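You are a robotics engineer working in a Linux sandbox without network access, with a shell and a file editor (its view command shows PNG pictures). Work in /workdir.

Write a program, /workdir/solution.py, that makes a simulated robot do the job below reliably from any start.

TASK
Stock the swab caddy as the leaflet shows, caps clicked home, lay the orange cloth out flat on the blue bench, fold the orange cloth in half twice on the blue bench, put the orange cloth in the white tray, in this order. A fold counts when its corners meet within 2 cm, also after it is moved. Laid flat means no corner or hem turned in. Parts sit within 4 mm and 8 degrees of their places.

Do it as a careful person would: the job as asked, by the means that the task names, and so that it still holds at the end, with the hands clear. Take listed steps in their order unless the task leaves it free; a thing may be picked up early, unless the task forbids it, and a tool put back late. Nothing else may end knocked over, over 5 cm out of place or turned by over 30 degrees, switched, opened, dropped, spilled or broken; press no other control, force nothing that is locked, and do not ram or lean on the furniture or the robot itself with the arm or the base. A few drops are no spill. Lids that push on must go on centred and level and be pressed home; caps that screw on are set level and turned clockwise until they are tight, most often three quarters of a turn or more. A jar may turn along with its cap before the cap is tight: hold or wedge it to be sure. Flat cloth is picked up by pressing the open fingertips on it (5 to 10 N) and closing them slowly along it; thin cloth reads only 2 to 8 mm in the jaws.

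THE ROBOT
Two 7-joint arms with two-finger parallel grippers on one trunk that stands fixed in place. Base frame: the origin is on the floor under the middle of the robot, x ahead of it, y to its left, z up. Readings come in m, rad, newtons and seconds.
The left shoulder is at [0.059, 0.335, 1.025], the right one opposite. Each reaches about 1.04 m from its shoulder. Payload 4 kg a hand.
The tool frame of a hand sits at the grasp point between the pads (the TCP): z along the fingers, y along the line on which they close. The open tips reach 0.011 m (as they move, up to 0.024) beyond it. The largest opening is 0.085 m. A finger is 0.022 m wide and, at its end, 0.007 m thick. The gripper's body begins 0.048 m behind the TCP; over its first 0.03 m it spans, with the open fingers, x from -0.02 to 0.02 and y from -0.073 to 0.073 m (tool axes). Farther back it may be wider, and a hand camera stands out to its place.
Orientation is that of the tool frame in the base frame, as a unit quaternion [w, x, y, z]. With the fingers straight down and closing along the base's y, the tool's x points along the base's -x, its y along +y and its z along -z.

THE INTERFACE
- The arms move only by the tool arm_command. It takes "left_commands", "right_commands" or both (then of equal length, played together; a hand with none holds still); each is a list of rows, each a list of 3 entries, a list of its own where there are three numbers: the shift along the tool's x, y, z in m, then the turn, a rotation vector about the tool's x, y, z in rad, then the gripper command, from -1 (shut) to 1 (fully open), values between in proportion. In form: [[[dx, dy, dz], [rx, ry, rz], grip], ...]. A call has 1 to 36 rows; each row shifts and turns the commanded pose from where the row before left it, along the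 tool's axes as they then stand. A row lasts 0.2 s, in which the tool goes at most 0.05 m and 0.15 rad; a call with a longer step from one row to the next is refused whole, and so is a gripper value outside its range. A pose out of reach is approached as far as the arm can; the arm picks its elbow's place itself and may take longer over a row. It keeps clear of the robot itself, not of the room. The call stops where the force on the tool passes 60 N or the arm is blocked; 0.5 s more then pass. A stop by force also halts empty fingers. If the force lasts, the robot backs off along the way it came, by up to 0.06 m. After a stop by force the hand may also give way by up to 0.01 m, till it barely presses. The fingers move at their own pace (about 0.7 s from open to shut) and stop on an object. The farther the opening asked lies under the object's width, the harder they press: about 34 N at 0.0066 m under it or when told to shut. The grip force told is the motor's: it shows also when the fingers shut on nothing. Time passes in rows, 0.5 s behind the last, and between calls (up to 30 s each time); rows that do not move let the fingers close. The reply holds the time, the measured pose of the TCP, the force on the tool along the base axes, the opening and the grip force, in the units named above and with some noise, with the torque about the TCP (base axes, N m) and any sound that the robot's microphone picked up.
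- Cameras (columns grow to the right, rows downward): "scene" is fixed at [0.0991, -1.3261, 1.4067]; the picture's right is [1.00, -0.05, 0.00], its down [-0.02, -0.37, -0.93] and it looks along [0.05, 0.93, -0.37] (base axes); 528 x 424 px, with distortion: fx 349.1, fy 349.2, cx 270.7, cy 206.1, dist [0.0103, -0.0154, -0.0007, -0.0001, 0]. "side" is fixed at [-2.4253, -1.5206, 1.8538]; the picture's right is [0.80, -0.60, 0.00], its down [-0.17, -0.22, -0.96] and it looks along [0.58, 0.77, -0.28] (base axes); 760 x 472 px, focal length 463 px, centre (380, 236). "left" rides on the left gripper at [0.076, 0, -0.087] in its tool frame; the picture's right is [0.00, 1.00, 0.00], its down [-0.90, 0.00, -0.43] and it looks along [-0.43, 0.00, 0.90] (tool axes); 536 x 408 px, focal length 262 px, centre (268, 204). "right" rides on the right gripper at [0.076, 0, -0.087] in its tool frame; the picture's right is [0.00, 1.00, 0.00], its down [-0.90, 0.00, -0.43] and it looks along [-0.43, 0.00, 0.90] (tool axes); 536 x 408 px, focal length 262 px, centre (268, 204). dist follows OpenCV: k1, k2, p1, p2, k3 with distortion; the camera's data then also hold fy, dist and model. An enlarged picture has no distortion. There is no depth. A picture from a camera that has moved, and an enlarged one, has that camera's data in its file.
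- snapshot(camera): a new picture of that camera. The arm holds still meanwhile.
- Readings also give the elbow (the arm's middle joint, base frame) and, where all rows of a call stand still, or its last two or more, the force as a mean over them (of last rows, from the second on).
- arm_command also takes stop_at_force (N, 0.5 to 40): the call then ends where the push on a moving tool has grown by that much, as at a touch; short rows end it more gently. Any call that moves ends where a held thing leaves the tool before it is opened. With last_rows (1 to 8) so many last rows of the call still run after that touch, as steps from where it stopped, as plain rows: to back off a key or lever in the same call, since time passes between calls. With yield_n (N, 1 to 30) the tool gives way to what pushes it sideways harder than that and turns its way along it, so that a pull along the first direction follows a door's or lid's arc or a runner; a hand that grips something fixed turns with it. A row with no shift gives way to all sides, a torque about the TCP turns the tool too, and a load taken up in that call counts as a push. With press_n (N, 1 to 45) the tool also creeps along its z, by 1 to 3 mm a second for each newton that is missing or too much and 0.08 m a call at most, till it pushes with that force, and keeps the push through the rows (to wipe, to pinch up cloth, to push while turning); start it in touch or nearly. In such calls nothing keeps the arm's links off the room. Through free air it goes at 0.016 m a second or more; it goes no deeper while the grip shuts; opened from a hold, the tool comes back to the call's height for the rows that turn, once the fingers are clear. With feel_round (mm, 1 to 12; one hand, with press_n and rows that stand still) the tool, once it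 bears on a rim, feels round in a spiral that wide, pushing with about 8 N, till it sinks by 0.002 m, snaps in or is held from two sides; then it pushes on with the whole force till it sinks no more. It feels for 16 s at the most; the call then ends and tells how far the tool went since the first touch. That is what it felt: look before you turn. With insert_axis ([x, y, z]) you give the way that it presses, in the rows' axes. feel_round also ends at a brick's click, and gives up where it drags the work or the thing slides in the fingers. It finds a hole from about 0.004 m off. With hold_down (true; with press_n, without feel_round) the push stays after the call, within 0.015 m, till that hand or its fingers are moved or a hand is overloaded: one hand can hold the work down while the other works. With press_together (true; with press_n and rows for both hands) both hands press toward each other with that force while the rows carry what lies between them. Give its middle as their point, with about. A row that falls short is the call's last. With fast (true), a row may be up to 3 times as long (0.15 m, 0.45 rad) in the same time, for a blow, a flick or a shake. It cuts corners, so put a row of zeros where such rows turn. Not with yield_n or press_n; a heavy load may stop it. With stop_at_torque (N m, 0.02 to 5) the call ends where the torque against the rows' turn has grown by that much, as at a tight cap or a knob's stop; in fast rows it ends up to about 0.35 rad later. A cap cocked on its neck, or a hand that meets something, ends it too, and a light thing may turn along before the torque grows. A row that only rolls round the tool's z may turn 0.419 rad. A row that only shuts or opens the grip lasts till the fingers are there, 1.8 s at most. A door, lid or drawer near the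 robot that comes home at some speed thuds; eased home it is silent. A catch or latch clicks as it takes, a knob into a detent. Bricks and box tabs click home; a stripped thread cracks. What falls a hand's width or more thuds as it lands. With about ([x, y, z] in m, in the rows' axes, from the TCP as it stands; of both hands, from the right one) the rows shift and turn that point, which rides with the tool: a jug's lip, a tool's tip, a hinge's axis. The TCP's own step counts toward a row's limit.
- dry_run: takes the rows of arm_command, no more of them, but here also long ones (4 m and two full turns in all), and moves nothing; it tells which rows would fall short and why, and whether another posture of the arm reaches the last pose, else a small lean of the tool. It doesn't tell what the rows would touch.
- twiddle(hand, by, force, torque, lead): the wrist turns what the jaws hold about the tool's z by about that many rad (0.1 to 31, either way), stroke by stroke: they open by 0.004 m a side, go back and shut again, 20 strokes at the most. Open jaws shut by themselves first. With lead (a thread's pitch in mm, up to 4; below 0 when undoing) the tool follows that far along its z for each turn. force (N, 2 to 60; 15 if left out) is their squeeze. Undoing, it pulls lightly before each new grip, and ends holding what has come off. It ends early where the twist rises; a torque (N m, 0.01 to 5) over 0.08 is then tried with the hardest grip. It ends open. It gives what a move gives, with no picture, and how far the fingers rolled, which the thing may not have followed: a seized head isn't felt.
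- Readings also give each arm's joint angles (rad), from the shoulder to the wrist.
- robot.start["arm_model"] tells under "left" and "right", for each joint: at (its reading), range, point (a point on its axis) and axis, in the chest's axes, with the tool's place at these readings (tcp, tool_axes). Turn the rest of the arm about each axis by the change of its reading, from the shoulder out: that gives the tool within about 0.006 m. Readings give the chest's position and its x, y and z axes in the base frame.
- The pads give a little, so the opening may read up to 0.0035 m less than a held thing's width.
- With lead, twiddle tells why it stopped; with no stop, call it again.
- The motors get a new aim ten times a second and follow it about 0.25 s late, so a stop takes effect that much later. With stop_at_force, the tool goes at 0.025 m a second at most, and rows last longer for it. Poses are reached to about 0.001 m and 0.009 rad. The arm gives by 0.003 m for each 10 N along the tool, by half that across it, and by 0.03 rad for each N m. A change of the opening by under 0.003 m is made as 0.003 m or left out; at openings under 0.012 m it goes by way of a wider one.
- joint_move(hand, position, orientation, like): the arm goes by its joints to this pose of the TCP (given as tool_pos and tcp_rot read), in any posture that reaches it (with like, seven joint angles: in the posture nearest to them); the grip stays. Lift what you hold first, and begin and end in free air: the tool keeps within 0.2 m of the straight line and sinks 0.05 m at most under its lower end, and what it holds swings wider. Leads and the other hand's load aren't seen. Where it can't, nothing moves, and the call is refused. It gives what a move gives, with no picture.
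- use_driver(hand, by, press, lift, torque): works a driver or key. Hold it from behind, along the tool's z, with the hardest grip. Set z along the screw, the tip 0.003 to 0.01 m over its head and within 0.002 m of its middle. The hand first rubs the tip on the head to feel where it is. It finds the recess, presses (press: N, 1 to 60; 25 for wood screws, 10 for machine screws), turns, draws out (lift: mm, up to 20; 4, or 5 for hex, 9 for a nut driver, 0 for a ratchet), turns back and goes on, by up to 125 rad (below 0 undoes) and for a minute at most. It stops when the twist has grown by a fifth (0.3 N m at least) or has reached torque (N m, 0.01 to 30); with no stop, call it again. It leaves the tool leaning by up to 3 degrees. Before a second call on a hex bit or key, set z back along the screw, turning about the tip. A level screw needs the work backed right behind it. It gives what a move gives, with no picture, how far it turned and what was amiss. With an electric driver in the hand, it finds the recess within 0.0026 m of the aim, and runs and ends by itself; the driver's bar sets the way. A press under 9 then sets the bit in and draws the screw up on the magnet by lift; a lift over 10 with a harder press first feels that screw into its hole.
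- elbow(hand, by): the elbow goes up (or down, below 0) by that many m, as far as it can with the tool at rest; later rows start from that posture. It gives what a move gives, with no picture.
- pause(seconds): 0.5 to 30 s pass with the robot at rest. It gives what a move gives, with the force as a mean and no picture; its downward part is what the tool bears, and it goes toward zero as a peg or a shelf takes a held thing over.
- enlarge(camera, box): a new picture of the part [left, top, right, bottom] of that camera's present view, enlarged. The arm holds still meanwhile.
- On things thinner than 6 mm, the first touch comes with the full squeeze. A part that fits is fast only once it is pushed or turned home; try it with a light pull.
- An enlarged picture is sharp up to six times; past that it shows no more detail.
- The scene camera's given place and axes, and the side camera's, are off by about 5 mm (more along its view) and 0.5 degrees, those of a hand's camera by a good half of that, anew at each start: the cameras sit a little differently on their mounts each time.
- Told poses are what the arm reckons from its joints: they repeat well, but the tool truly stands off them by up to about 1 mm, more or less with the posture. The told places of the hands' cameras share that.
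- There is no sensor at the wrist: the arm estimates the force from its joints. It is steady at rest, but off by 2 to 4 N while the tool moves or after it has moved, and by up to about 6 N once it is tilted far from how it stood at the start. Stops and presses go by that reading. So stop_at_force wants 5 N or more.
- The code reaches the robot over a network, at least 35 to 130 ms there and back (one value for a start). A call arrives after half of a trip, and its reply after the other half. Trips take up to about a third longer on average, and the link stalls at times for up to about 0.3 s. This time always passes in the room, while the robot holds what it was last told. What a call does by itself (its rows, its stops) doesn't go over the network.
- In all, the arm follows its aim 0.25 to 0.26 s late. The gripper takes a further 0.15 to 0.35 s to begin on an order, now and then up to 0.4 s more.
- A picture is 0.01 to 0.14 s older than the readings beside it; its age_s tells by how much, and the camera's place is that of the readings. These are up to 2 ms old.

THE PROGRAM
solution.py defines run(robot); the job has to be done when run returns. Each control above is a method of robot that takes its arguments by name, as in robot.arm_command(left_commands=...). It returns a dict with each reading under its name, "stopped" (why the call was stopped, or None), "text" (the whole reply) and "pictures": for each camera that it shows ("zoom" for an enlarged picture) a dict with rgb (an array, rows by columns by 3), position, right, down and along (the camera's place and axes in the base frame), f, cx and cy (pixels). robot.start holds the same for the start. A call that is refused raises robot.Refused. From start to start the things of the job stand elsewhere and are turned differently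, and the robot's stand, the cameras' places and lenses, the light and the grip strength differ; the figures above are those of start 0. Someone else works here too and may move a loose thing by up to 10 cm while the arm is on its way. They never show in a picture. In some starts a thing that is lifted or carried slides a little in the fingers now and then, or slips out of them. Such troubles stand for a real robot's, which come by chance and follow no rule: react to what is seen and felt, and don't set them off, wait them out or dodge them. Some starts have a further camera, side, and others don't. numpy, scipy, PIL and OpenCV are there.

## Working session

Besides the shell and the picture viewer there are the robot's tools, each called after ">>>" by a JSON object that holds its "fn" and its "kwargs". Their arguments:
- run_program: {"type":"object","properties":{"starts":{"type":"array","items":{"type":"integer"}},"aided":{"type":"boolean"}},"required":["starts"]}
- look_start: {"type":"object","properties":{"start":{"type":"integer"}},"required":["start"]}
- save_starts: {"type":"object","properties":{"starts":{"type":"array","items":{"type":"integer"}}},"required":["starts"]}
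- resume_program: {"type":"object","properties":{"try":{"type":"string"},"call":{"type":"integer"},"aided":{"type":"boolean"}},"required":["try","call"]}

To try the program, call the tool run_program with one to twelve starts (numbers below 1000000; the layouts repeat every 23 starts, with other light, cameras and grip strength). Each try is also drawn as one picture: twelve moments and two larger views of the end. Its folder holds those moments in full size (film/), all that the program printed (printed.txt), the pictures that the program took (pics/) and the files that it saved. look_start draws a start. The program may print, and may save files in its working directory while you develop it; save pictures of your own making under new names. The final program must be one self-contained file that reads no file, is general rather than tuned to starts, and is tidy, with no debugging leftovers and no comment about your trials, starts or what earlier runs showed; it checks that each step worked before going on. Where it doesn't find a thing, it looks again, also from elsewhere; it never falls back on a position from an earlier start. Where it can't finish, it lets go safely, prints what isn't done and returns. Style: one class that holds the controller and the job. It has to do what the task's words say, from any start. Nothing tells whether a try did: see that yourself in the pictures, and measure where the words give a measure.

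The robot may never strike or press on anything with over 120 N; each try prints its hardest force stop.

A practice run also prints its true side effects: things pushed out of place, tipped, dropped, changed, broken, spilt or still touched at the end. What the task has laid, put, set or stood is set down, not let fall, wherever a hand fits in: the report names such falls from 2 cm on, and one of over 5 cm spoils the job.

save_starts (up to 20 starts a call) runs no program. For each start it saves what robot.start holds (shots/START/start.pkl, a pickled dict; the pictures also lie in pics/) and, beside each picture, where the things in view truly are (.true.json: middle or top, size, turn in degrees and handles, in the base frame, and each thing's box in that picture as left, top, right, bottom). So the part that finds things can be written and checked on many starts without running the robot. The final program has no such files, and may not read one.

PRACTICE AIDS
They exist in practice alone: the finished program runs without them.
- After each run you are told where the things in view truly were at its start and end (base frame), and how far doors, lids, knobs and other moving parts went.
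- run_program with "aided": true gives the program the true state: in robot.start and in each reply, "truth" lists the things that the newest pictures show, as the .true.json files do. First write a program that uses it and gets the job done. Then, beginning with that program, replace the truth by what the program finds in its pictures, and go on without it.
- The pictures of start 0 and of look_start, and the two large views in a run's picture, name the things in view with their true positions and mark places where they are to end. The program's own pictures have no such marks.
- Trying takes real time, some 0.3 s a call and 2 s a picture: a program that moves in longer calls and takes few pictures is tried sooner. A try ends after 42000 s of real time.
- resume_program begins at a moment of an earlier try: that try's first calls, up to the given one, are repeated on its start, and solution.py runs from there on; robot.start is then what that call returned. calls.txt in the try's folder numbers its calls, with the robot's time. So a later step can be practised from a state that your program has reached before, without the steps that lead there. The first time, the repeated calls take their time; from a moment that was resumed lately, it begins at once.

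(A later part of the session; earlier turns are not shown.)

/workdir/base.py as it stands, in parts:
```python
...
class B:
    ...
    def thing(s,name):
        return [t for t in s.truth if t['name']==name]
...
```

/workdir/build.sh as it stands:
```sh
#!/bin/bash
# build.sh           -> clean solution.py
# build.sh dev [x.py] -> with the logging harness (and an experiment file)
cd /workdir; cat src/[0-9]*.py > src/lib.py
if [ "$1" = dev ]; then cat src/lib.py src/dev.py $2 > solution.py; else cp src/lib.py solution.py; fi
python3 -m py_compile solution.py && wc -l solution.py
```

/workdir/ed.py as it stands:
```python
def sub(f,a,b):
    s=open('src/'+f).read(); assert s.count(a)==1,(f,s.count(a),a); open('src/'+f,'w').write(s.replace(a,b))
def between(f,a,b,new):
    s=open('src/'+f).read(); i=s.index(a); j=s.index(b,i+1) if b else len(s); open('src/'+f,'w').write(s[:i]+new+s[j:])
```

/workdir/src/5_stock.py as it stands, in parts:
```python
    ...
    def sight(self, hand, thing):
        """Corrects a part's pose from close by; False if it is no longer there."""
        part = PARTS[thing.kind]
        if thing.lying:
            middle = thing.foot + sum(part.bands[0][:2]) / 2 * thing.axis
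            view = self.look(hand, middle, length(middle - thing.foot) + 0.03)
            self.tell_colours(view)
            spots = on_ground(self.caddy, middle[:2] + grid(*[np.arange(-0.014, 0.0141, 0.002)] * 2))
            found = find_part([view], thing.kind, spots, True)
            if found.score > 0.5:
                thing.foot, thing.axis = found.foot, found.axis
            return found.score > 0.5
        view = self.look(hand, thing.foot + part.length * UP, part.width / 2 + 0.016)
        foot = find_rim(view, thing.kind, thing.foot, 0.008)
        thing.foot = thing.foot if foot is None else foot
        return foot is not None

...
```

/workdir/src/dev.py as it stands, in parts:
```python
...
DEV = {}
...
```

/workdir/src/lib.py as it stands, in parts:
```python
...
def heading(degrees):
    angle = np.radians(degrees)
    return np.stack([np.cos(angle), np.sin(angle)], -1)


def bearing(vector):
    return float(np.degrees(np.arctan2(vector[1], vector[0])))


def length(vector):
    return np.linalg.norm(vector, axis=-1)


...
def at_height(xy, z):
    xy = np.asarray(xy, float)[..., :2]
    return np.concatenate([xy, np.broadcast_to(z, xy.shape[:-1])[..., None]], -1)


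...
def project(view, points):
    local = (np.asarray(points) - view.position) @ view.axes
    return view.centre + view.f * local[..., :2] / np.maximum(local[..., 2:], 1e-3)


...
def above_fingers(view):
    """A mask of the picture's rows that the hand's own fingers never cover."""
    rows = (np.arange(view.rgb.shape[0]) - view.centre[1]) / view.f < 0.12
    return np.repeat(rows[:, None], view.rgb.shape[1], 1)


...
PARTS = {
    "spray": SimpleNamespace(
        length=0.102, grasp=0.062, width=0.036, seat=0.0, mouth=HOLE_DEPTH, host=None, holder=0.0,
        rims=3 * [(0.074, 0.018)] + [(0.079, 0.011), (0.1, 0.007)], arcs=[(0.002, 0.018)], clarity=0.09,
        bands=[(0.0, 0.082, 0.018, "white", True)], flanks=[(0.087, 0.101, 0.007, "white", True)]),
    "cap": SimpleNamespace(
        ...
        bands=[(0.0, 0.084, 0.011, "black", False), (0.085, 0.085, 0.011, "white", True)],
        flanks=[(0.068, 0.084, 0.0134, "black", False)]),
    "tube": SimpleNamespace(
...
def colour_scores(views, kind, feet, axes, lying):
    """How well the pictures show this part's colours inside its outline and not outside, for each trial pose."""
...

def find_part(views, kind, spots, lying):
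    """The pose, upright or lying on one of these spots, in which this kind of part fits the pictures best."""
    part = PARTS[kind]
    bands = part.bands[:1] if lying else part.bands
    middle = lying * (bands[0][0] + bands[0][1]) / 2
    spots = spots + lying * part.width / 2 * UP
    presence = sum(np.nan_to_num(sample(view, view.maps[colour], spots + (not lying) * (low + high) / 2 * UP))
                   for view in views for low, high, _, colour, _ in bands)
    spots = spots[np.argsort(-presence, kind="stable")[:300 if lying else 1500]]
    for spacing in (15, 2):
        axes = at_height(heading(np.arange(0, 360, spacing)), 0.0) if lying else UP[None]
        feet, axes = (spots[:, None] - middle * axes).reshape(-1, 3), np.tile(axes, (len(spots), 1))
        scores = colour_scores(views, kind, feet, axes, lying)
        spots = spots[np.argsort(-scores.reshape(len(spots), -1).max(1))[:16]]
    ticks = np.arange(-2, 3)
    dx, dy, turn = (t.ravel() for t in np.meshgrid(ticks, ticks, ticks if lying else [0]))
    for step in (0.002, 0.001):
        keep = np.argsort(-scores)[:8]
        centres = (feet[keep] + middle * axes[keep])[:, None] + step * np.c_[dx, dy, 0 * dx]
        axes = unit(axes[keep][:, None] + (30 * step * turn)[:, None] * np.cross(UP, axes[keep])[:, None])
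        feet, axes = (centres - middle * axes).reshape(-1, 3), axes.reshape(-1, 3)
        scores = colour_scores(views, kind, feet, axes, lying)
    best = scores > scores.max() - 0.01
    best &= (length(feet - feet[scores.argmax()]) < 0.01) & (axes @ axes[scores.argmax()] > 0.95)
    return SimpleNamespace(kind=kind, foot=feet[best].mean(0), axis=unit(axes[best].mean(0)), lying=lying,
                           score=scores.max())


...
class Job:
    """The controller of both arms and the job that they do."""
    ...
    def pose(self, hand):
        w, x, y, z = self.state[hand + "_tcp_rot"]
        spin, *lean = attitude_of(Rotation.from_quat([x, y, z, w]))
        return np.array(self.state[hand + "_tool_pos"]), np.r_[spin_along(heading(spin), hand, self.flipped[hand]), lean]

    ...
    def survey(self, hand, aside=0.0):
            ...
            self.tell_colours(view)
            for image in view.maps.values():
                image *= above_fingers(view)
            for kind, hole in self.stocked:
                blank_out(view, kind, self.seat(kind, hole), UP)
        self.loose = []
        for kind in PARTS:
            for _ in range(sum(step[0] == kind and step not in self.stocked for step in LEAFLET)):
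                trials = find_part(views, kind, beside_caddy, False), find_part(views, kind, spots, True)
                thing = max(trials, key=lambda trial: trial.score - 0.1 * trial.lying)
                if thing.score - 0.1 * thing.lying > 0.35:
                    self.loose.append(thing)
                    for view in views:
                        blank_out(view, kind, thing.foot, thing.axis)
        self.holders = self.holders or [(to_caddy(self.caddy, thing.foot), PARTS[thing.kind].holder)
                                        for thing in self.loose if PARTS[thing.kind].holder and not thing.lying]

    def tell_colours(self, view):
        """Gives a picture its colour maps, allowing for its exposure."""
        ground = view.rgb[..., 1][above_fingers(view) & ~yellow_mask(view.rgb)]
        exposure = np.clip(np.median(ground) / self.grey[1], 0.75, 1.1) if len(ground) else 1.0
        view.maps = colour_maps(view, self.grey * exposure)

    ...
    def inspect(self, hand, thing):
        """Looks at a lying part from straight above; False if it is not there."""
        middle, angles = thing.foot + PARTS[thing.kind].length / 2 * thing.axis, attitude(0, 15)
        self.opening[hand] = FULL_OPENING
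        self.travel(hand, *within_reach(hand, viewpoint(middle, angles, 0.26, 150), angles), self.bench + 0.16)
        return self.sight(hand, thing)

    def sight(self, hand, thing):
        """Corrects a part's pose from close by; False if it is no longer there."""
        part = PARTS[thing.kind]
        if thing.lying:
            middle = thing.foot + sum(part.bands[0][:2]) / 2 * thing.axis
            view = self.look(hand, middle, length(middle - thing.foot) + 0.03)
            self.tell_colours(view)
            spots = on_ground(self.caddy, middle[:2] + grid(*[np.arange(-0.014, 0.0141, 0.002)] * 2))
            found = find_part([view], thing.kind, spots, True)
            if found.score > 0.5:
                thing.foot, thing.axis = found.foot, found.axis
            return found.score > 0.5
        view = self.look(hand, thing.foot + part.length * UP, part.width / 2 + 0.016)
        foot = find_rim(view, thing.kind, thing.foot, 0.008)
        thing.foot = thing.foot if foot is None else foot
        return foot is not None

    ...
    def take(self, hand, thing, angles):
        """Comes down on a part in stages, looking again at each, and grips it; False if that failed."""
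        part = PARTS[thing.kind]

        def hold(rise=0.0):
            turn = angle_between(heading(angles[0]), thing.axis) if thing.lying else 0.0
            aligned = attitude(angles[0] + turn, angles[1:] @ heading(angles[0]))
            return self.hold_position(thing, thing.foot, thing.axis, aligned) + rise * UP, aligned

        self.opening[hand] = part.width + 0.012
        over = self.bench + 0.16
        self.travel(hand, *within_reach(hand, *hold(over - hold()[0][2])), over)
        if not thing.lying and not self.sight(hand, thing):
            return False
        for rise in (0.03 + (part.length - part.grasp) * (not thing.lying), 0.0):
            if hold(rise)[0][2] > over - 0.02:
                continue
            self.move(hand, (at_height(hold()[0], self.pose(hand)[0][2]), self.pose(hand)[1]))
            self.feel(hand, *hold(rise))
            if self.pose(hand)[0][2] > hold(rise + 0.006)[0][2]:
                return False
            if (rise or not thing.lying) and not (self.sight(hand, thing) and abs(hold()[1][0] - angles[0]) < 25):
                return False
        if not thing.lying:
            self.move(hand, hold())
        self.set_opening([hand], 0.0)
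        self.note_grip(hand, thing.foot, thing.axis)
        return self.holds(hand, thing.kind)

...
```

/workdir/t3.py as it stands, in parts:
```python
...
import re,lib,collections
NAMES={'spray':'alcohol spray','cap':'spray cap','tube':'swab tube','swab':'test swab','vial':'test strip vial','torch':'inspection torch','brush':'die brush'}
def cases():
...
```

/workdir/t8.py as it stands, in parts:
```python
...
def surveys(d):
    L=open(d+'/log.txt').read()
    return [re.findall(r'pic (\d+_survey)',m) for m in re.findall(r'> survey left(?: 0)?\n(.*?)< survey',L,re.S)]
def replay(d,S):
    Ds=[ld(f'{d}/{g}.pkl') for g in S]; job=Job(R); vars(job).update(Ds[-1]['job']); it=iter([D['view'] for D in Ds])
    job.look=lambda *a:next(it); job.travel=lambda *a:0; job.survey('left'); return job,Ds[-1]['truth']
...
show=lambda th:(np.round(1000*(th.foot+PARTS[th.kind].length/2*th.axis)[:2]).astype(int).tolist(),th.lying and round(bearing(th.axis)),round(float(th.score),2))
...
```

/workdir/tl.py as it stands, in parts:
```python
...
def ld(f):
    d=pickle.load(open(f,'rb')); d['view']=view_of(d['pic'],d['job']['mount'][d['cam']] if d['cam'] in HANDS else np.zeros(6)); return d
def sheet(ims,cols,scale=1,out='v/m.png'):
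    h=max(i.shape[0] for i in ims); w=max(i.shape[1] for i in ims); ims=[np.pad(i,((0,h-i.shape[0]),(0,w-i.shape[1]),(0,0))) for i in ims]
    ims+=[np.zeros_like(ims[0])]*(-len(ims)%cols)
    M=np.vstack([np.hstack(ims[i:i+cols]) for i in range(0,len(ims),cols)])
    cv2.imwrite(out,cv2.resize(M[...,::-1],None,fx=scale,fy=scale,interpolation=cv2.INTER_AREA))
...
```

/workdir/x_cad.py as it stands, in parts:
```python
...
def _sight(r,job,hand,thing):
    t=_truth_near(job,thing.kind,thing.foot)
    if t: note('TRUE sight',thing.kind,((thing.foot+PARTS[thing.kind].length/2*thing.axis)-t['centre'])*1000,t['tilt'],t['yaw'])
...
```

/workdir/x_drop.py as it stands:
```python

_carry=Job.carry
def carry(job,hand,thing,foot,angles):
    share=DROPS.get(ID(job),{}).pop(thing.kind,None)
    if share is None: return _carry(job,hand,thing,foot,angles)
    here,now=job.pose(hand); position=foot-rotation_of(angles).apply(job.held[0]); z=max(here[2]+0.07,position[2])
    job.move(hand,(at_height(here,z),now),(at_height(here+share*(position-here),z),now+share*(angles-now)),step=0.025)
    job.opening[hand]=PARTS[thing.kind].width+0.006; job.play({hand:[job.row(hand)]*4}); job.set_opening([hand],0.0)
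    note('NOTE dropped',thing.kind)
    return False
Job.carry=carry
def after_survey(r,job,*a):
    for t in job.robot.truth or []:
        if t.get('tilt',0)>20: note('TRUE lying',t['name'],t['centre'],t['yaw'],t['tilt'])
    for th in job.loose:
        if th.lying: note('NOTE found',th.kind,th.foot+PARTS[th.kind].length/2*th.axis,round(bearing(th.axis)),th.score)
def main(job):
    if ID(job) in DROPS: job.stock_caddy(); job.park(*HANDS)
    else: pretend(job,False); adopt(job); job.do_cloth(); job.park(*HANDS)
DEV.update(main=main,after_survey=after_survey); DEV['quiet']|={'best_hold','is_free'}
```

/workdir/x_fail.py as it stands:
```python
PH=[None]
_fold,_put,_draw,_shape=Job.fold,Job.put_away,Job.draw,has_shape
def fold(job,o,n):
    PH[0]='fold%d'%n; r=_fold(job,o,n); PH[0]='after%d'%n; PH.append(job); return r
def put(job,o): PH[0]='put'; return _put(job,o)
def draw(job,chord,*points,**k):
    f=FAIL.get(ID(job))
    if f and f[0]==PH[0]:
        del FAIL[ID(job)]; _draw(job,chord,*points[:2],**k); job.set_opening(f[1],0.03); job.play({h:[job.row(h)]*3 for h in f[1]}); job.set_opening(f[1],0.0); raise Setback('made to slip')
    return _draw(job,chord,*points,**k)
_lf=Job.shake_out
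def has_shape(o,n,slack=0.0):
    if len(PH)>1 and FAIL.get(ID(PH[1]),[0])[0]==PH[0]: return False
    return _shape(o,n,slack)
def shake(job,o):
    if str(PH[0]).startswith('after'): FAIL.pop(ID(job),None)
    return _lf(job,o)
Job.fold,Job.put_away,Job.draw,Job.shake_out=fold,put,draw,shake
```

```bash
cd /workdir && python3 - <<'EOF'
from ed import *
sub('2_caddy.py','flanks=[(0.068, 0.084, 0.0134, "black", False)]','flanks=[(0.068, 0.084, 0.0168, "black", False)]')
sub('2_caddy.py','''def find_part(views, kind, spots, lying):
    """The pose, upright or lying on one of these spots, in which this kind of part fits the pictures best."""''','''def find_part(views, kind, spots, lying, bearings=(0, 360)):
    """The pose on one of these spots, upright or lying within these bearings, that fits the pictures best."""''')
sub('2_caddy.py','np.arange(0, 360, spacing)','np.arange(*bearings, spacing)')
sub('5_stock.py','''        return self.sight(hand, thing)

    def sight(self, hand, thing):''','''        return self.sight(hand, thing, 180)

    def sight(self, hand, thing, spread=15):''')
sub('5_stock.py','find_part([view], thing.kind, spots, True)','find_part([view], thing.kind, spots, True, bearing(thing.axis) + np.array([-spread, spread + 1]))')
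sub('5_stock.py','''            if self.pose(hand)[0][2] > hold(rise + 0.006)[0][2]:
                return False
            if (rise or not thing.lying) and not (self.sight(hand, thing) and abs(hold()[1][0] - angles[0]) < 25):
                return False
''','''            if self.pose(hand)[0][2] > hold(rise + 0.006)[0][2]:
                return False
            if (rise or not thing.lying) and not self.sight(hand, thing):
                return False
''')
EOF
./build.sh; cp src/lib.py /tmp/lib_a.py
cat > t9.py <<'EOF'
from t8 import *
D='runs/069_start0'; L=open(D+'/log.txt').read()
for n in ('0361','0380','0399'):
    d=ld(f'{D}/{n}_sight.pkl'); v=d['view']; job=Job(R); vars(job).update(d['job']); job.look=lambda *a:v
    ax=at_height(heading(-102),0.); th=SimpleNamespace(kind='torch',foot=np.array([.631,.236,.7612])-0.0425*ax,axis=ax,lying=True,score=0)
    out=[]; fp=lib.find_part; lib.find_part=lambda *a:(out.append(fp(*a)),out[-1])[1]; job.sight('left',th); lib.find_part=fp; print(show(out[0]))
EOF
python3 t9.py
sed -i 's/find_part(views, kind, beside_caddy, False), find_part(views, kind, spots, True)/[find_part(views, kind, spots, lying) for lying in (False, True)]/; /beside_caddy = /d' src/5_stock.py; ./build.sh
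cat > t10.py <<'EOF'
from t8 import *
names={'spray':'alcohol spray','cap':'spray cap','brush':'die brush','swab':'test swab','vial':'test strip vial','torch':'inspection torch','tube':'swab tube'}
n=0
for d in sum([sorted(glob.glob(f'runs/{p}*')) for p in sys.argv[1:]],[]):
    if not glob.glob(d+'/log.txt'): continue
    for S in surveys(d)[:4]:
        if len(S)!=3: continue
        job,T=replay(d,S); n+=1; bad=[]
        for th in job.loose:
            c=th.foot+PARTS[th.kind].length/2*th.axis; e=min([length(c[:2]-t['centre'][:2]) for t in T if t['name']==names[th.kind]],default=1)
            if e>0.009: bad.append((th.kind,show(th),round(e*1000)))
        miss=9-len(job.stocked)-len(job.loose)
        if bad or miss: print(d,S[0],'missing',miss,bad)
print(n,'surveys')
EOF
time python3 t10.py 069 068 065
```

```text
1674 solution.py
([634, 242], -115, 0.49)
([634, 241], -117, 0.51)
([633, 250], -101, 0.5)
1673 solution.py
runs/068_start0 0063_survey missing 1 []
runs/068_start0 0098_survey missing 1 []
42 surveys
real	0m47.910s
user	0m47.850s
sys	0m0.127s
```

```bash
cd /workdir && cat > t9.py <<'EOF'
from t8 import *
ims=[]
for n in ('0356','0361'):
    d=ld(f'runs/069_start0/{n}_sight.pkl'); v=d['view']; job=Job(R); vars(job).update(d['job']); job.tell_colours(v)
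    ax=at_height(heading(-101),0.); ft=np.array([.630,.235,.7612])-0.0425*ax
    im=v.rgb.copy(); cv2.polylines(im,[np.int32(project(v,np.array([ft,ft+0.085*ax])))],False,(255,0,0),1)
    print(colour_scores([v],'torch',ft[None],ax[None],True), np.median(v.rgb[...,1][above_fingers(v)]), job.grey, above_fingers(v)[:,0].sum())
    ims+=[im,np.uint8(255*np.repeat(v.maps['black'][...,None],3,2))]
sheet(ims,4,0.7)
EOF
python3 t9.py
```

```text
[0.715] 142.0 [145.189 149.038 165.002] 408
[0.397] 155.0 [145.189 149.038 165.002] 166
```

View /workdir/v/m.png

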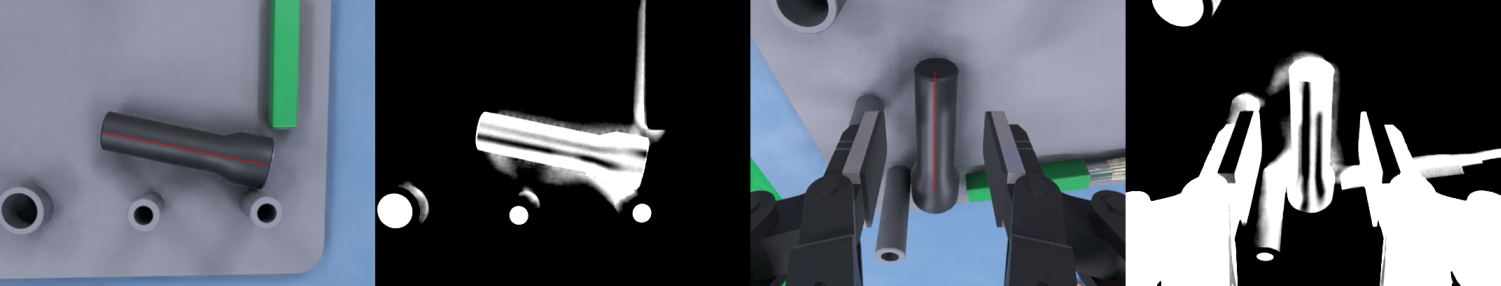

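```bash
cd /workdir && python3 - <<'EOF'
from ed import *
sub('5_stock.py','''            if found.score > 0.5:
                thing.foot, thing.axis = found.foot, found.axis
            return found.score > 0.5
''','''            if found.score > 0.55:
                thing.foot, thing.axis = found.foot, found.axis
            return found.score > 0.45
''')
EOF
cat > x1.py <<'EOF'
DROPS={0:{'swab':0.25,'cap':0.7},8:{'spray':0.6,'vial':0.8,'torch':0.8}}
FAIL={2:('fold0',['left']),3:('fold1',['right']),6:('put',['left','right']),10:('put',['right']),4:('after1',),12:('after0',)}
DEV['quiet']|={'over_tray','way_into_tray'}
EOF
./build.sh dev "x_cl.py x1.py x_drop.py x_fail.py"
```

```text
1809 solution.py
```

>>> {"fn": "run_program", "kwargs": {"starts": [0,8,2,3,6,4,12,15,7,5], "aided": true}}

```text
start 0: the program ran to its end; ended at 452 s after 295 calls; force stops 0; side effects: none; picture: runs/071_start0/film.png
truly, at the start (base frame, m): alcohol spray middle [0.685, 0.375, 0.799], turned -90.0 degrees; swab tube middle [0.6, 0.375, 0.785], turned -90.0 degrees; swab tube middle [0.6, 0.325, 0.785], turned -90.0 degrees; inspection torch middle [0.685, 0.25, 0.79], turned -90.0 degrees; die brush middle [0.689, 0.19, 0.754], turned -90.0 degrees; test strip vial middle [0.733, 0.33, 0.776], turned -90.0 degrees; spray cap middle [0.685, 0.312, 0.762], turned -90.0 degrees; test swab middle [0.599, 0.258, 0.786], turned -90.0 degrees; test swab middle [0.602, 0.204, 0.786], turned -90.0 degrees; orange cloth middle [0.745, -0.081, 0.76], its own corners [[0.823, -0.037, 0.741], [0.801, -0.12, 0.741], [0.777, -0.109, 0.786], [0.709, 0.019, 0.741]], 24% lying open; blue bench top [0.81, 0.05, 0.74], turned -90.0 degrees; white tray top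 [0.756, -0.316, 0.744], turned -116.0 degrees; caddy board middle [0.71, 0.29, 0.769], turned -90.0 degrees; swab caddy middle [0.81, 0.29, 0.765], turned -90.0 degrees
truly, at the end (base frame, m): alcohol spray middle [0.684, 0.373, 0.799], turned -89.0 degrees; swab tube middle [0.824, 0.305, 0.791], turned -89.0 degrees; swab tube middle [0.824, 0.259, 0.791], turned -89.0 degrees; inspection torch middle [0.685, 0.248, 0.79], turned -89.0 degrees; die brush middle [0.689, 0.188, 0.754], turned -90.0 degrees; test strip vial middle [0.732, 0.328, 0.776], turned -89.0 degrees; spray cap middle [0.685, 0.311, 0.762], turned -87.0 degrees; test swab middle [0.715, 0.477, 0.749], turned -90.0 degrees; test swab middle [0.603, 0.201, 0.786], turned -89.0 degrees; orange cloth middle [0.745, -0.081, 0.76], its own corners [[0.823, -0.037, 0.741], [0.801, -0.12, 0.741], [0.777, -0.109, 0.786], [0.709, 0.019, 0.741]], 24% lying open; blue bench top [0.81, 0.05, 0.74], turned -90.0 degrees; white tray top [0.756, -0.316, 0.744], turned -116.0 degrees; caddy board middle [0.71, 0.288, 0.769], turned -89.0 degrees; swab caddy middle [0.81, 0.289, 0.765], turned -89.0 degrees; caddy leaflet middle [1.007, 0.407, 0.873], turned -89.0 degrees; cloth tray middle [0.756, -0.316, 0.752], turned -116.0 degrees
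truly, parts that move: pink mailer left inner wall turns from 90 (shut) to 0 (open) degrees: 0 at the start, 0 to 0 on the way, 0 at the end; pink mailer left outer wall turns from 90 (shut) to 0 (open) degrees: -0 at the start, -0 to -0 on the way, -0 at the end

start 8: the program ran to its end; ended at 565 s after 413 calls; force stops 0; side effects: none; picture: runs/071_start8/film.png
truly, at the start (base frame, m): alcohol spray middle [0.685, 0.375, 0.799], turned -90.0 degrees; swab tube middle [0.6, 0.375, 0.785], turned -90.0 degrees; swab tube middle [0.6, 0.325, 0.785], turned -90.0 degrees; inspection torch middle [0.685, 0.25, 0.79], turned -90.0 degrees; die brush middle [0.689, 0.19, 0.754], turned -90.0 degrees; test strip vial middle [0.733, 0.33, 0.776], turned -90.0 degrees; spray cap middle [0.685, 0.312, 0.762], turned -90.0 degrees; test swab middle [0.599, 0.258, 0.786], turned -90.0 degrees; test swab middle [0.602, 0.204, 0.786], turned -90.0 degrees; orange cloth middle [0.745, -0.081, 0.76], its own corners [[0.823, -0.037, 0.741], [0.801, -0.12, 0.741], [0.777, -0.111, 0.785], [0.708, 0.019, 0.741]], 24% lying open; blue bench top [0.81, 0.05, 0.74], turned -90.0 degrees; white tray top [0.74, -0.351, 0.744], turned -75.0 degrees
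truly, at the end (base frame, m): alcohol spray middle [0.809, 0.357, 0.805], turned -100.0 degrees; swab tube middle [0.822, 0.305, 0.791], turned -93.0 degrees; swab tube middle [0.823, 0.259, 0.791], turned -90.0 degrees; inspection torch middle [0.823, 0.213, 0.796], turned -98.0 degrees; die brush middle [0.786, 0.236, 0.805], turned -90.0 degrees; test strip vial middle [0.787, 0.282, 0.782], turned 63.0 degrees; spray cap middle [0.809, 0.357, 0.847], turned -90.0 degrees; test swab middle [0.822, 0.305, 0.811], turned -92.0 degrees; test swab middle [0.823, 0.259, 0.811], turned -90.0 degrees; orange cloth middle [0.745, -0.081, 0.76], its own corners [[0.823, -0.037, 0.741], [0.801, -0.12, 0.741], [0.777, -0.111, 0.785], [0.708, 0.019, 0.741]], 24% lying open; blue bench top [0.81, 0.05, 0.74], turned -90.0 degrees; white tray top [0.74, -0.351, 0.744], turned -75.0 degrees; caddy board middle [0.71, 0.288, 0.769], turned -89.0 degrees; cloth tray middle [0.74, -0.351, 0.752], turned -75.0 degrees; swab caddy middle [0.809, 0.289, 0.765], turned -90.0 degrees
truly, parts that move: pink mailer left inner wall turns from 90 (shut) to 0 (open) degrees: 0 at the start, 0 to 0 on the way, 0 at the end; pink mailer left front ear turns from 90 (shut) to 0 (open) degrees: -0 at the start, -0 to -0 on the way, -0 at the end; pink mailer left outer wall turns from 90 (shut) to 0 (open) degrees: -0 at the start, -0 to -0 on the way, -0 at the end; pink mailer front wall turns from 90 (shut) to 0 (open) degrees: 0 at the start, 0 to 0 on the way, 0 at the end; pink mailer right front ear turns from 90 (shut) to 0 (open) degrees: -0 at the start, -0 to -0 on the way, -0 at the end

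start 2: the program ran to its end; ended at 1527 s after 793 calls; force stops 0; side effects: none; picture: runs/071_start2/film.png
truly, at the start (base frame, m): alcohol spray middle [0.685, 0.375, 0.799], turned -90.0 degrees; swab tube middle [0.6, 0.375, 0.785], turned -90.0 degrees; swab tube middle [0.6, 0.325, 0.785], turned -90.0 degrees; inspection torch middle [0.685, 0.25, 0.79], turned -90.0 degrees; die brush middle [0.689, 0.19, 0.754], turned -90.0 degrees; test strip vial middle [0.733, 0.33, 0.776], turned -90.0 degrees; spray cap middle [0.685, 0.312, 0.762], turned -90.0 degrees; test swab middle [0.6, 0.257, 0.786], turned -90.0 degrees; test swab middle [0.603, 0.204, 0.786], turned -90.0 degrees; orange cloth middle [0.745, -0.082, 0.76], its own corners [[0.823, -0.037, 0.741], [0.801, -0.12, 0.741], [0.777, -0.111, 0.785], [0.708, 0.019, 0.741]], 24% lying open; blue bench top [0.81, 0.05, 0.74], turned -90.0 degrees; white tray top [0.707, -0.367, 0.744], turned -63.0 degrees; caddy board middle [0.71, 0.29, 0.769], turned -90.0 degrees; cloth tray middle [0.707, -0.367, 0.752], turned -63.0 degrees; swab caddy middle [0.81, 0.29, 0.765], turned -90.0 degrees
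truly, at the end (base frame, m): alcohol spray middle [0.685, 0.375, 0.799], turned -90.0 degrees; swab tube middle [0.6, 0.325, 0.785], turned -90.0 degrees; inspection torch middle [0.685, 0.25, 0.79], turned -90.0 degrees; die brush middle [0.689, 0.19, 0.754], turned -90.0 degrees; test strip vial middle [0.733, 0.33, 0.776], turned -90.0 degrees; spray cap middle [0.685, 0.312, 0.762], turned -90.0 degrees; orange cloth middle [0.715, -0.373, 0.748], its own corners [[0.678, -0.457, 0.75], [0.665, -0.459, 0.745], [0.671, -0.457, 0.747], [0.671, -0.458, 0.748]], 26% lying open; blue bench top [0.81, 0.05, 0.74], turned -90.0 degrees; white tray top [0.707, -0.367, 0.744], turned -63.0 degrees; caddy board middle [0.71, 0.29, 0.769], turned -90.0 degrees; cloth tray middle [0.707, -0.367, 0.752], turned -63.0 degrees; swab caddy middle [0.81, 0.29, 0.765], turned -90.0 degrees
truly, parts that move: pink mailer right outer wall turns from 90 (shut) to 0 (open) degrees: -0 at the start, -0 to -0 on the way, -0 at the end; pink mailer back wall turns from 90 (shut) to 0 (open) degrees: -0 at the start, -0 to -0 on the way, -0 at the end; pink mailer lid turns from 90 (shut) to 0 (open) degrees: -0 at the start, -0 to -0 on the way, -0 at the end; pink mailer left outer wall turns from 90 (shut) to 0 (open) degrees: -0 at the start, -0 to -0 on the way, -0 at the end; pink mailer left inner wall turns from 90 (shut) to 0 (open) degrees: 0 at the start, 0 to 0 on the way, 0 at the end; pink mailer tuck flap turns from 90 (shut) to 0 (open) degrees: -0 at the start, -0 to -0 on the way, -0 at the end; pink mailer left lid wing turns from 90 (shut) to 0 (open) degrees: 0 at the start, 0 to 0 on the way, 0 at the end

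start 3: the program ran to its end; ended at 1105 s after 569 calls; force stops 0; side effects: none; picture: runs/071_start3/film.png
truly, at the start (base frame, m): alcohol spray middle [0.685, 0.375, 0.799], turned -90.0 degrees; inspection torch middle [0.685, 0.25, 0.79], turned -90.0 degrees; die brush middle [0.689, 0.19, 0.754], turned -90.0 degrees; test strip vial middle [0.733, 0.33, 0.776], turned -90.0 degrees; test swab middle [0.6, 0.257, 0.786], turned -90.0 degrees; test swab middle [0.603, 0.204, 0.786], turned -90.0 degrees; orange cloth middle [0.745, -0.082, 0.76], its own corners [[0.823, -0.037, 0.741], [0.801, -0.12, 0.741], [0.777, -0.111, 0.785], [0.708, 0.019, 0.741]], 24% lying open; blue bench top [0.81, 0.05, 0.74], turned -90.0 degrees; white tray top [0.7, -0.371, 0.744], turned -95.0 degrees; cloth tray middle [0.7, -0.371, 0.752], turned -95.0 degrees
truly, at the end (base frame, m): alcohol spray middle [0.685, 0.375, 0.799], turned -90.0 degrees; swab tube middle [0.6, 0.375, 0.785], turned -90.0 degrees; inspection torch middle [0.685, 0.25, 0.79], turned -90.0 degrees; die brush middle [0.689, 0.19, 0.754], turned -90.0 degrees; orange cloth middle [0.7, -0.379, 0.748], its own corners [[0.614, -0.425, 0.747], [0.617, -0.427, 0.749], [0.627, -0.435, 0.751], [0.61, -0.424, 0.745]], 26% lying open; blue bench top [0.81, 0.05, 0.74], turned -90.0 degrees; white tray top [0.7, -0.371, 0.744], turned -95.0 degrees; caddy board middle [0.71, 0.29, 0.769], turned -90.0 degrees; cloth tray middle [0.7, -0.371, 0.752], turned -95.0 degrees; swab caddy middle [0.81, 0.29, 0.765], turned -90.0 degrees
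truly, parts that move: pink mailer right outer wall turns from 90 (shut) to 0 (open) degrees: -0 at the start, -0 to -0 on the way, -0 at the end; pink mailer front wall turns from 90 (shut) to 0 (open) degrees: 0 at the start, 0 to 0 on the way, 0 at the end; pink mailer right lid wing turns from 90 (shut) to 0 (open) degrees: 0 at the start, 0 to 0 on the way, 0 at the end; pink mailer lid turns from 90 (shut) to 0 (open) degrees: -0 at the start, -0 to -0 on the way, -0 at the end; pink mailer left lid wing turns from 90 (shut) to 0 (open) degrees: 0 at the start, 0 to 0 on the way, 0 at the end; pink mailer tuck flap turns from 90 (shut) to 0 (open) degrees: -0 at the start, -0 to -0 on the way, -0 at the end

start 6: the program ran to its end; ended at 1819 s after 936 calls; force stops 0; side effects: none; picture: runs/071_start6/film.png
truly, at the start (base frame, m): alcohol spray middle [0.685, 0.375, 0.799], turned -90.0 degrees; swab tube middle [0.6, 0.375, 0.785], turned -90.0 degrees; swab tube middle [0.6, 0.325, 0.785], turned -90.0 degrees; inspection torch middle [0.685, 0.25, 0.79], turned -90.0 degrees; die brush middle [0.689, 0.19, 0.754], turned -90.0 degrees; test strip vial middle [0.733, 0.33, 0.776], turned -90.0 degrees; spray cap middle [0.685, 0.312, 0.762], turned -90.0 degrees; test swab middle [0.6, 0.257, 0.786], turned -90.0 degrees; test swab middle [0.603, 0.204, 0.786], turned -90.0 degrees; orange cloth middle [0.745, -0.082, 0.76], its own corners [[0.823, -0.037, 0.741], [0.801, -0.12, 0.741], [0.777, -0.111, 0.785], [0.708, 0.019, 0.741]], 24% lying open; blue bench top [0.81, 0.05, 0.74], turned -90.0 degrees; white tray top [0.724, -0.369, 0.744], turned -74.0 degrees; caddy board middle [0.71, 0.29, 0.769], turned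 -90.0 degrees; swab caddy middle [0.81, 0.29, 0.765], turned -90.0 degrees
truly, at the end (base frame, m): alcohol spray middle [0.685, 0.375, 0.799], turned -90.0 degrees; orange cloth middle [0.633, -0.032, 0.744], its own corners [[0.499, 0.103, 0.742], [0.503, -0.19, 0.746], [0.646, -0.005, 0.741], [0.793, 0.099, 0.743]], 81% lying open; blue bench top [0.81, 0.05, 0.74], turned -90.0 degrees; white tray top [0.724, -0.369, 0.744], turned -74.0 degrees; caddy board middle [0.71, 0.29, 0.769], turned -90.0 degrees; cloth tray middle [0.724, -0.369, 0.752], turned -74.0 degrees; pink mailer front wall middle [0.7, 0.137, 0.501], turned to 0.0 degrees (shut 90.0, open 0.0); pink mailer right front ear middle [0.701, 0.022, 0.501], turned to -0.0 degrees (shut 90.0, open 0.0); pink mailer left front ear middle [0.701, 0.252, 0.501], turned to -0.0 degrees (shut 90.0, open 0.0); swab caddy middle [0.81, 0.29, 0.765], turned -90.0 degrees
truly, parts that move: pink mailer right front ear turns from 90 (shut) to 0 (open) degrees: -0 at the start, -0 to -0 on the way, -0 at the end; pink mailer front wall turns from 90 (shut) to 0 (open) degrees: 0 at the start, 0 to 0 on the way, 0 at the end; pink mailer back wall turns from 90 (shut) to 0 (open) degrees: -0 at the start, -0 to -0 on the way, -0 at the end; pink mailer lid turns from 90 (shut) to 0 (open) degrees: -0 at the start, -0 to -0 on the way, -0 at the end; pink mailer left front ear turns from 90 (shut) to 0 (open) degrees: -0 at the start, -0 to -0 on the way, -0 at the end; pink mailer tuck flap turns from 90 (shut) to 0 (open) degrees: -0 at the start, -0 to -0 on the way, -0 at the end

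start 4: the program ran to its end; ended at 1536 s after 798 calls; force stops 0; side effects: none; picture: runs/071_start4/film.png
truly, at the start (base frame, m): alcohol spray middle [0.685, 0.375, 0.799], turned -90.0 degrees; swab tube middle [0.6, 0.375, 0.785], turned -90.0 degrees; swab tube middle [0.6, 0.325, 0.785], turned -90.0 degrees; inspection torch middle [0.685, 0.25, 0.79], turned -90.0 degrees; die brush middle [0.689, 0.19, 0.754], turned -90.0 degrees; test strip vial middle [0.733, 0.33, 0.776], turned -90.0 degrees; spray cap middle [0.685, 0.312, 0.762], turned -90.0 degrees; test swab middle [0.6, 0.257, 0.786], turned -90.0 degrees; test swab middle [0.603, 0.204, 0.786], turned -90.0 degrees; orange cloth middle [0.745, -0.082, 0.76], its own corners [[0.823, -0.037, 0.741], [0.801, -0.12, 0.741], [0.777, -0.111, 0.785], [0.708, 0.019, 0.741]], 24% lying open; blue bench top [0.81, 0.05, 0.74], turned -90.0 degrees; white tray top [0.777, -0.335, 0.744], turned -87.0 degrees; caddy board middle [0.71, 0.29, 0.769], turned -90.0 degrees; swab caddy middle [0.81, 0.29, 0.765], turned -90.0 degrees; cloth tray middle [0.777, -0.335, 0.752], turned -87.0 degrees
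truly, at the end (base frame, m): alcohol spray middle [0.685, 0.375, 0.799], turned -90.0 degrees; swab tube middle [0.6, 0.375, 0.785], turned -90.0 degrees; swab tube middle [0.6, 0.325, 0.785], turned -90.0 degrees; inspection torch middle [0.685, 0.25, 0.79], turned -90.0 degrees; die brush middle [0.689, 0.19, 0.754], turned -90.0 degrees; test strip vial middle [0.733, 0.33, 0.776], turned -90.0 degrees; spray cap middle [0.685, 0.312, 0.762], turned -90.0 degrees; orange cloth middle [0.781, -0.347, 0.748], its own corners [[0.709, -0.405, 0.75], [0.707, -0.401, 0.749], [0.711, -0.41, 0.749], [0.702, -0.409, 0.746]], 26% lying open; blue bench top [0.81, 0.05, 0.74], turned -90.0 degrees; white tray top [0.777, -0.335, 0.744], turned -87.0 degrees; caddy board middle [0.71, 0.29, 0.769], turned -90.0 degrees; cloth tray middle [0.777, -0.335, 0.752], turned -87.0 degrees; swab caddy middle [0.81, 0.29, 0.765], turned -90.0 degrees
truly, parts that move: pink mailer right outer wall turns from 90 (shut) to 0 (open) degrees: -0 at the start, -0 to -0 on the way, -0 at the end; pink mailer lid turns from 90 (shut) to 0 (open) degrees: -0 at the start, -0 to -0 on the way, -0 at the end; pink mailer left outer wall turns from 90 (shut) to 0 (open) degrees: -0 at the start, -0 to -0 on the way, -0 at the end; pink mailer left inner wall turns from 90 (shut) to 0 (open) degrees: 0 at the start, 0 to 0 on the way, 0 at the end

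start 12: the program ran to its end; ended at 1969 s after 1103 calls; force stops 0; side effects: none; picture: runs/071_start12/film.png
truly, at the start (base frame, m): alcohol spray middle [0.685, 0.375, 0.799], turned -90.0 degrees; swab tube middle [0.6, 0.375, 0.785], turned -90.0 degrees; swab tube middle [0.6, 0.325, 0.785], turned -90.0 degrees; inspection torch middle [0.685, 0.25, 0.79], turned -90.0 degrees; die brush middle [0.689, 0.19, 0.754], turned -90.0 degrees; test strip vial middle [0.733, 0.33, 0.776], turned -90.0 degrees; spray cap middle [0.685, 0.312, 0.762], turned -90.0 degrees; test swab middle [0.6, 0.257, 0.786], turned -90.0 degrees; test swab middle [0.603, 0.204, 0.786], turned -90.0 degrees; orange cloth middle [0.745, -0.082, 0.76], its own corners [[0.823, -0.037, 0.741], [0.801, -0.12, 0.741], [0.777, -0.111, 0.785], [0.708, 0.019, 0.741]], 24% lying open; blue bench top [0.81, 0.05, 0.74], turned -90.0 degrees; white tray top [0.697, -0.402, 0.744], turned -66.0 degrees; caddy board middle [0.71, 0.29, 0.769], turned -90.0 degrees; cloth tray middle [0.697, -0.402, 0.752], turned -66.0 degrees; swab caddy middle [0.81, 0.29, 0.765], turned -90.0 degrees
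truly, at the end (base frame, m): alcohol spray middle [0.685, 0.375, 0.799], turned -90.0 degrees; swab tube middle [0.6, 0.375, 0.785], turned -90.0 degrees; swab tube middle [0.6, 0.325, 0.785], turned -90.0 degrees; inspection torch middle [0.685, 0.25, 0.79], turned -90.0 degrees; die brush middle [0.689, 0.19, 0.754], turned -90.0 degrees; test strip vial middle [0.733, 0.33, 0.776], turned -90.0 degrees; spray cap middle [0.685, 0.312, 0.762], turned -90.0 degrees; test swab middle [0.6, 0.257, 0.786], turned -90.0 degrees; test swab middle [0.603, 0.204, 0.786], turned -90.0 degrees; orange cloth middle [0.612, -0.029, 0.743], its own corners [[0.54, -0.083, 0.743], [0.494, -0.191, 0.738], [0.493, 0.104, 0.734], [0.682, 0.091, 0.742]], 68% lying open; blue bench top [0.81, 0.05, 0.74], turned -90.0 degrees; white tray top [0.697, -0.402, 0.744], turned -66.0 degrees; caddy board middle [0.71, 0.29, 0.769], turned -90.0 degrees; cloth tray middle [0.697, -0.402, 0.752], turned -66.0 degrees; pink mailer front wall middle [0.7, 0.137, 0.501], turned to 0.0 degrees (shut 90.0, open 0.0); swab caddy middle [0.81, 0.29, 0.765], turned -90.0 degrees
truly, parts that move: pink mailer front wall turns from 90 (shut) to 0 (open) degrees: 0 at the start, 0 to 0 on the way, 0 at the end

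start 15: the program ran to its end; ended at 644 s after 349 calls; force stops 0; side effects: none; picture: runs/071_start15/film.png
truly, at the start (base frame, m): alcohol spray middle [0.685, 0.375, 0.799], turned -90.0 degrees; swab tube middle [0.6, 0.375, 0.785], turned -90.0 degrees; swab tube middle [0.6, 0.325, 0.785], turned -90.0 degrees; inspection torch middle [0.685, 0.25, 0.79], turned -90.0 degrees; die brush middle [0.689, 0.19, 0.754], turned -90.0 degrees; test strip vial middle [0.733, 0.33, 0.776], turned -90.0 degrees; spray cap middle [0.685, 0.312, 0.762], turned -90.0 degrees; test swab middle [0.6, 0.257, 0.786], turned -90.0 degrees; test swab middle [0.603, 0.204, 0.786], turned -90.0 degrees; orange cloth middle [0.745, -0.082, 0.76], its own corners [[0.823, -0.037, 0.741], [0.801, -0.12, 0.741], [0.777, -0.111, 0.785], [0.708, 0.019, 0.741]], 24% lying open; blue bench top [0.81, 0.05, 0.74], turned -90.0 degrees; white tray top [0.76, -0.388, 0.744], turned -104.0 degrees; cloth tray middle [0.76, -0.388, 0.752], turned -104.0 degrees
truly, at the end (base frame, m): alcohol spray middle [0.685, 0.375, 0.799], turned -90.0 degrees; swab tube middle [0.6, 0.375, 0.785], turned -90.0 degrees; swab tube middle [0.6, 0.325, 0.785], turned -90.0 degrees; inspection torch middle [0.685, 0.25, 0.79], turned -90.0 degrees; die brush middle [0.689, 0.19, 0.754], turned -90.0 degrees; test strip vial middle [0.733, 0.33, 0.776], turned -90.0 degrees; spray cap middle [0.685, 0.312, 0.762], turned -90.0 degrees; test swab middle [0.6, 0.257, 0.786], turned -90.0 degrees; orange cloth middle [0.755, -0.391, 0.748], its own corners [[0.658, -0.421, 0.745], [0.659, -0.42, 0.747], [0.665, -0.419, 0.748], [0.667, -0.423, 0.752]], 27% lying open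; blue bench top [0.81, 0.05, 0.74], turned -90.0 degrees; white tray top [0.76, -0.388, 0.744], turned -104.0 degrees; caddy board middle [0.71, 0.29, 0.769], turned -90.0 degrees; cloth tray middle [0.76, -0.388, 0.752], turned -104.0 degrees; swab caddy middle [0.81, 0.29, 0.765], turned -90.0 degrees
truly, parts that move: pink mailer right outer wall turns from 90 (shut) to 0 (open) degrees: -0 at the start, -0 to -0 on the way, -0 at the end; pink mailer left outer wall turns from 90 (shut) to 0 (open) degrees: -0 at the start, -0 to -0 on the way, -0 at the end; pink mailer left inner wall turns from 90 (shut) to 0 (open) degrees: 0 at the start, 0 to 0 on the way, 0 at the end; sanitiser spray trigger turns from 0 (shut) to 20 (open) degrees: -0 at the start, -0 to -0 on the way, -0 at the end

start 7: the program ran to its end; ended at 638 s after 335 calls; force stops 0; side effects: none; picture: runs/071_start7/film.png
truly, at the start (base frame, m): alcohol spray middle [0.685, 0.375, 0.799], turned -90.0 degrees; swab tube middle [0.6, 0.375, 0.785], turned -90.0 degrees; swab tube middle [0.6, 0.325, 0.785], turned -90.0 degrees; inspection torch middle [0.685, 0.25, 0.79], turned -90.0 degrees; die brush middle [0.689, 0.19, 0.754], turned -90.0 degrees; test strip vial middle [0.733, 0.33, 0.776], turned -90.0 degrees; spray cap middle [0.685, 0.312, 0.762], turned -90.0 degrees; orange cloth middle [0.744, -0.082, 0.761], its own corners [[0.823, -0.037, 0.741], [0.801, -0.122, 0.741], [0.766, -0.117, 0.79], [0.71, 0.017, 0.744]], 22% lying open; blue bench top [0.81, 0.05, 0.74], turned -90.0 degrees; white tray top [0.764, -0.3, 0.744], turned -129.0 degrees; cloth tray middle [0.764, -0.3, 0.752], turned -129.0 degrees
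truly, at the end (base frame, m): alcohol spray middle [0.685, 0.375, 0.799], turned -90.0 degrees; swab tube middle [0.6, 0.375, 0.785], turned -90.0 degrees; swab tube middle [0.6, 0.325, 0.785], turned -90.0 degrees; inspection torch middle [0.685, 0.25, 0.79], turned -90.0 degrees; die brush middle [0.689, 0.19, 0.754], turned -90.0 degrees; test strip vial middle [0.733, 0.33, 0.776], turned -90.0 degrees; spray cap middle [0.685, 0.312, 0.762], turned -90.0 degrees; orange cloth middle [0.758, -0.3, 0.748], its own corners [[0.659, -0.321, 0.745], [0.66, -0.319, 0.747], [0.663, -0.313, 0.747], [0.666, -0.313, 0.758]], 27% lying open; blue bench top [0.81, 0.05, 0.74], turned -90.0 degrees; white tray top [0.764, -0.3, 0.744], turned -129.0 degrees; caddy board middle [0.71, 0.29, 0.769], turned -90.0 degrees; cloth tray middle [0.764, -0.3, 0.752], turned -129.0 degrees; swab caddy middle [0.81, 0.29, 0.765], turned -90.0 degrees
truly, parts that move: sanitiser spray trigger turns from 0 (shut) to 20 (open) degrees: -0 at the start, -0 to -0 on the way, -0 at the end

start 5: the program ran to its end; ended at 621 s after 336 calls; force stops 0; side effects: none; picture: runs/071_start5/film.png
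truly, at the start (base frame, m): alcohol spray middle [0.685, 0.375, 0.799], turned -90.0 degrees; swab tube middle [0.6, 0.375, 0.785], turned -90.0 degrees; swab tube middle [0.6, 0.325, 0.785], turned -90.0 degrees; inspection torch middle [0.685, 0.25, 0.79], turned -90.0 degrees; die brush middle [0.689, 0.19, 0.754], turned -90.0 degrees; test strip vial middle [0.733, 0.33, 0.776], turned -90.0 degrees; spray cap middle [0.685, 0.312, 0.762], turned -90.0 degrees; test swab middle [0.6, 0.257, 0.786], turned -90.0 degrees; test swab middle [0.603, 0.204, 0.786], turned -90.0 degrees; orange cloth middle [0.745, -0.082, 0.76], its own corners [[0.823, -0.037, 0.741], [0.801, -0.12, 0.741], [0.777, -0.111, 0.785], [0.708, 0.019, 0.741]], 24% lying open; blue bench top [0.81, 0.05, 0.74], turned -90.0 degrees; white tray top [0.718, -0.308, 0.744], turned -70.0 degrees; caddy board middle [0.71, 0.29, 0.769], turned -90.0 degrees; cloth tray middle [0.718, -0.308, 0.752], turned -70.0 degrees; swab caddy middle [0.81, 0.29, 0.765], turned -90.0 degrees
truly, at the end (base frame, m): alcohol spray middle [0.685, 0.375, 0.799], turned -90.0 degrees; swab tube middle [0.6, 0.375, 0.785], turned -90.0 degrees; swab tube middle [0.6, 0.325, 0.785], turned -90.0 degrees; inspection torch middle [0.685, 0.25, 0.79], turned -90.0 degrees; die brush middle [0.689, 0.19, 0.754], turned -90.0 degrees; test strip vial middle [0.733, 0.33, 0.776], turned -90.0 degrees; spray cap middle [0.685, 0.312, 0.762], turned -90.0 degrees; test swab middle [0.599, 0.257, 0.786], turned -90.0 degrees; test swab middle [0.603, 0.204, 0.786], turned -90.0 degrees; orange cloth middle [0.72, -0.315, 0.75], its own corners [[0.685, -0.396, 0.745], [0.684, -0.395, 0.746], [0.682, -0.396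, 0.747], [0.683, -0.399, 0.751]], 25% lying open; blue bench top [0.81, 0.05, 0.74], turned -90.0 degrees; white tray top [0.718, -0.308, 0.744], turned -70.0 degrees; caddy board middle [0.71, 0.29, 0.769], turned -90.0 degrees; cloth tray middle [0.718, -0.308, 0.752], turned -70.0 degrees; swab caddy middle [0.81, 0.29, 0.765], turned -90.0 degrees
truly, parts that move: pink mailer right front ear turns from 90 (shut) to 0 (open) degrees: -0 at the start, -0 to -0 on the way, -0 at the end; pink mailer front wall turns from 90 (shut) to 0 (open) degrees: 0 at the start, 0 to 0 on the way, 0 at the end
```

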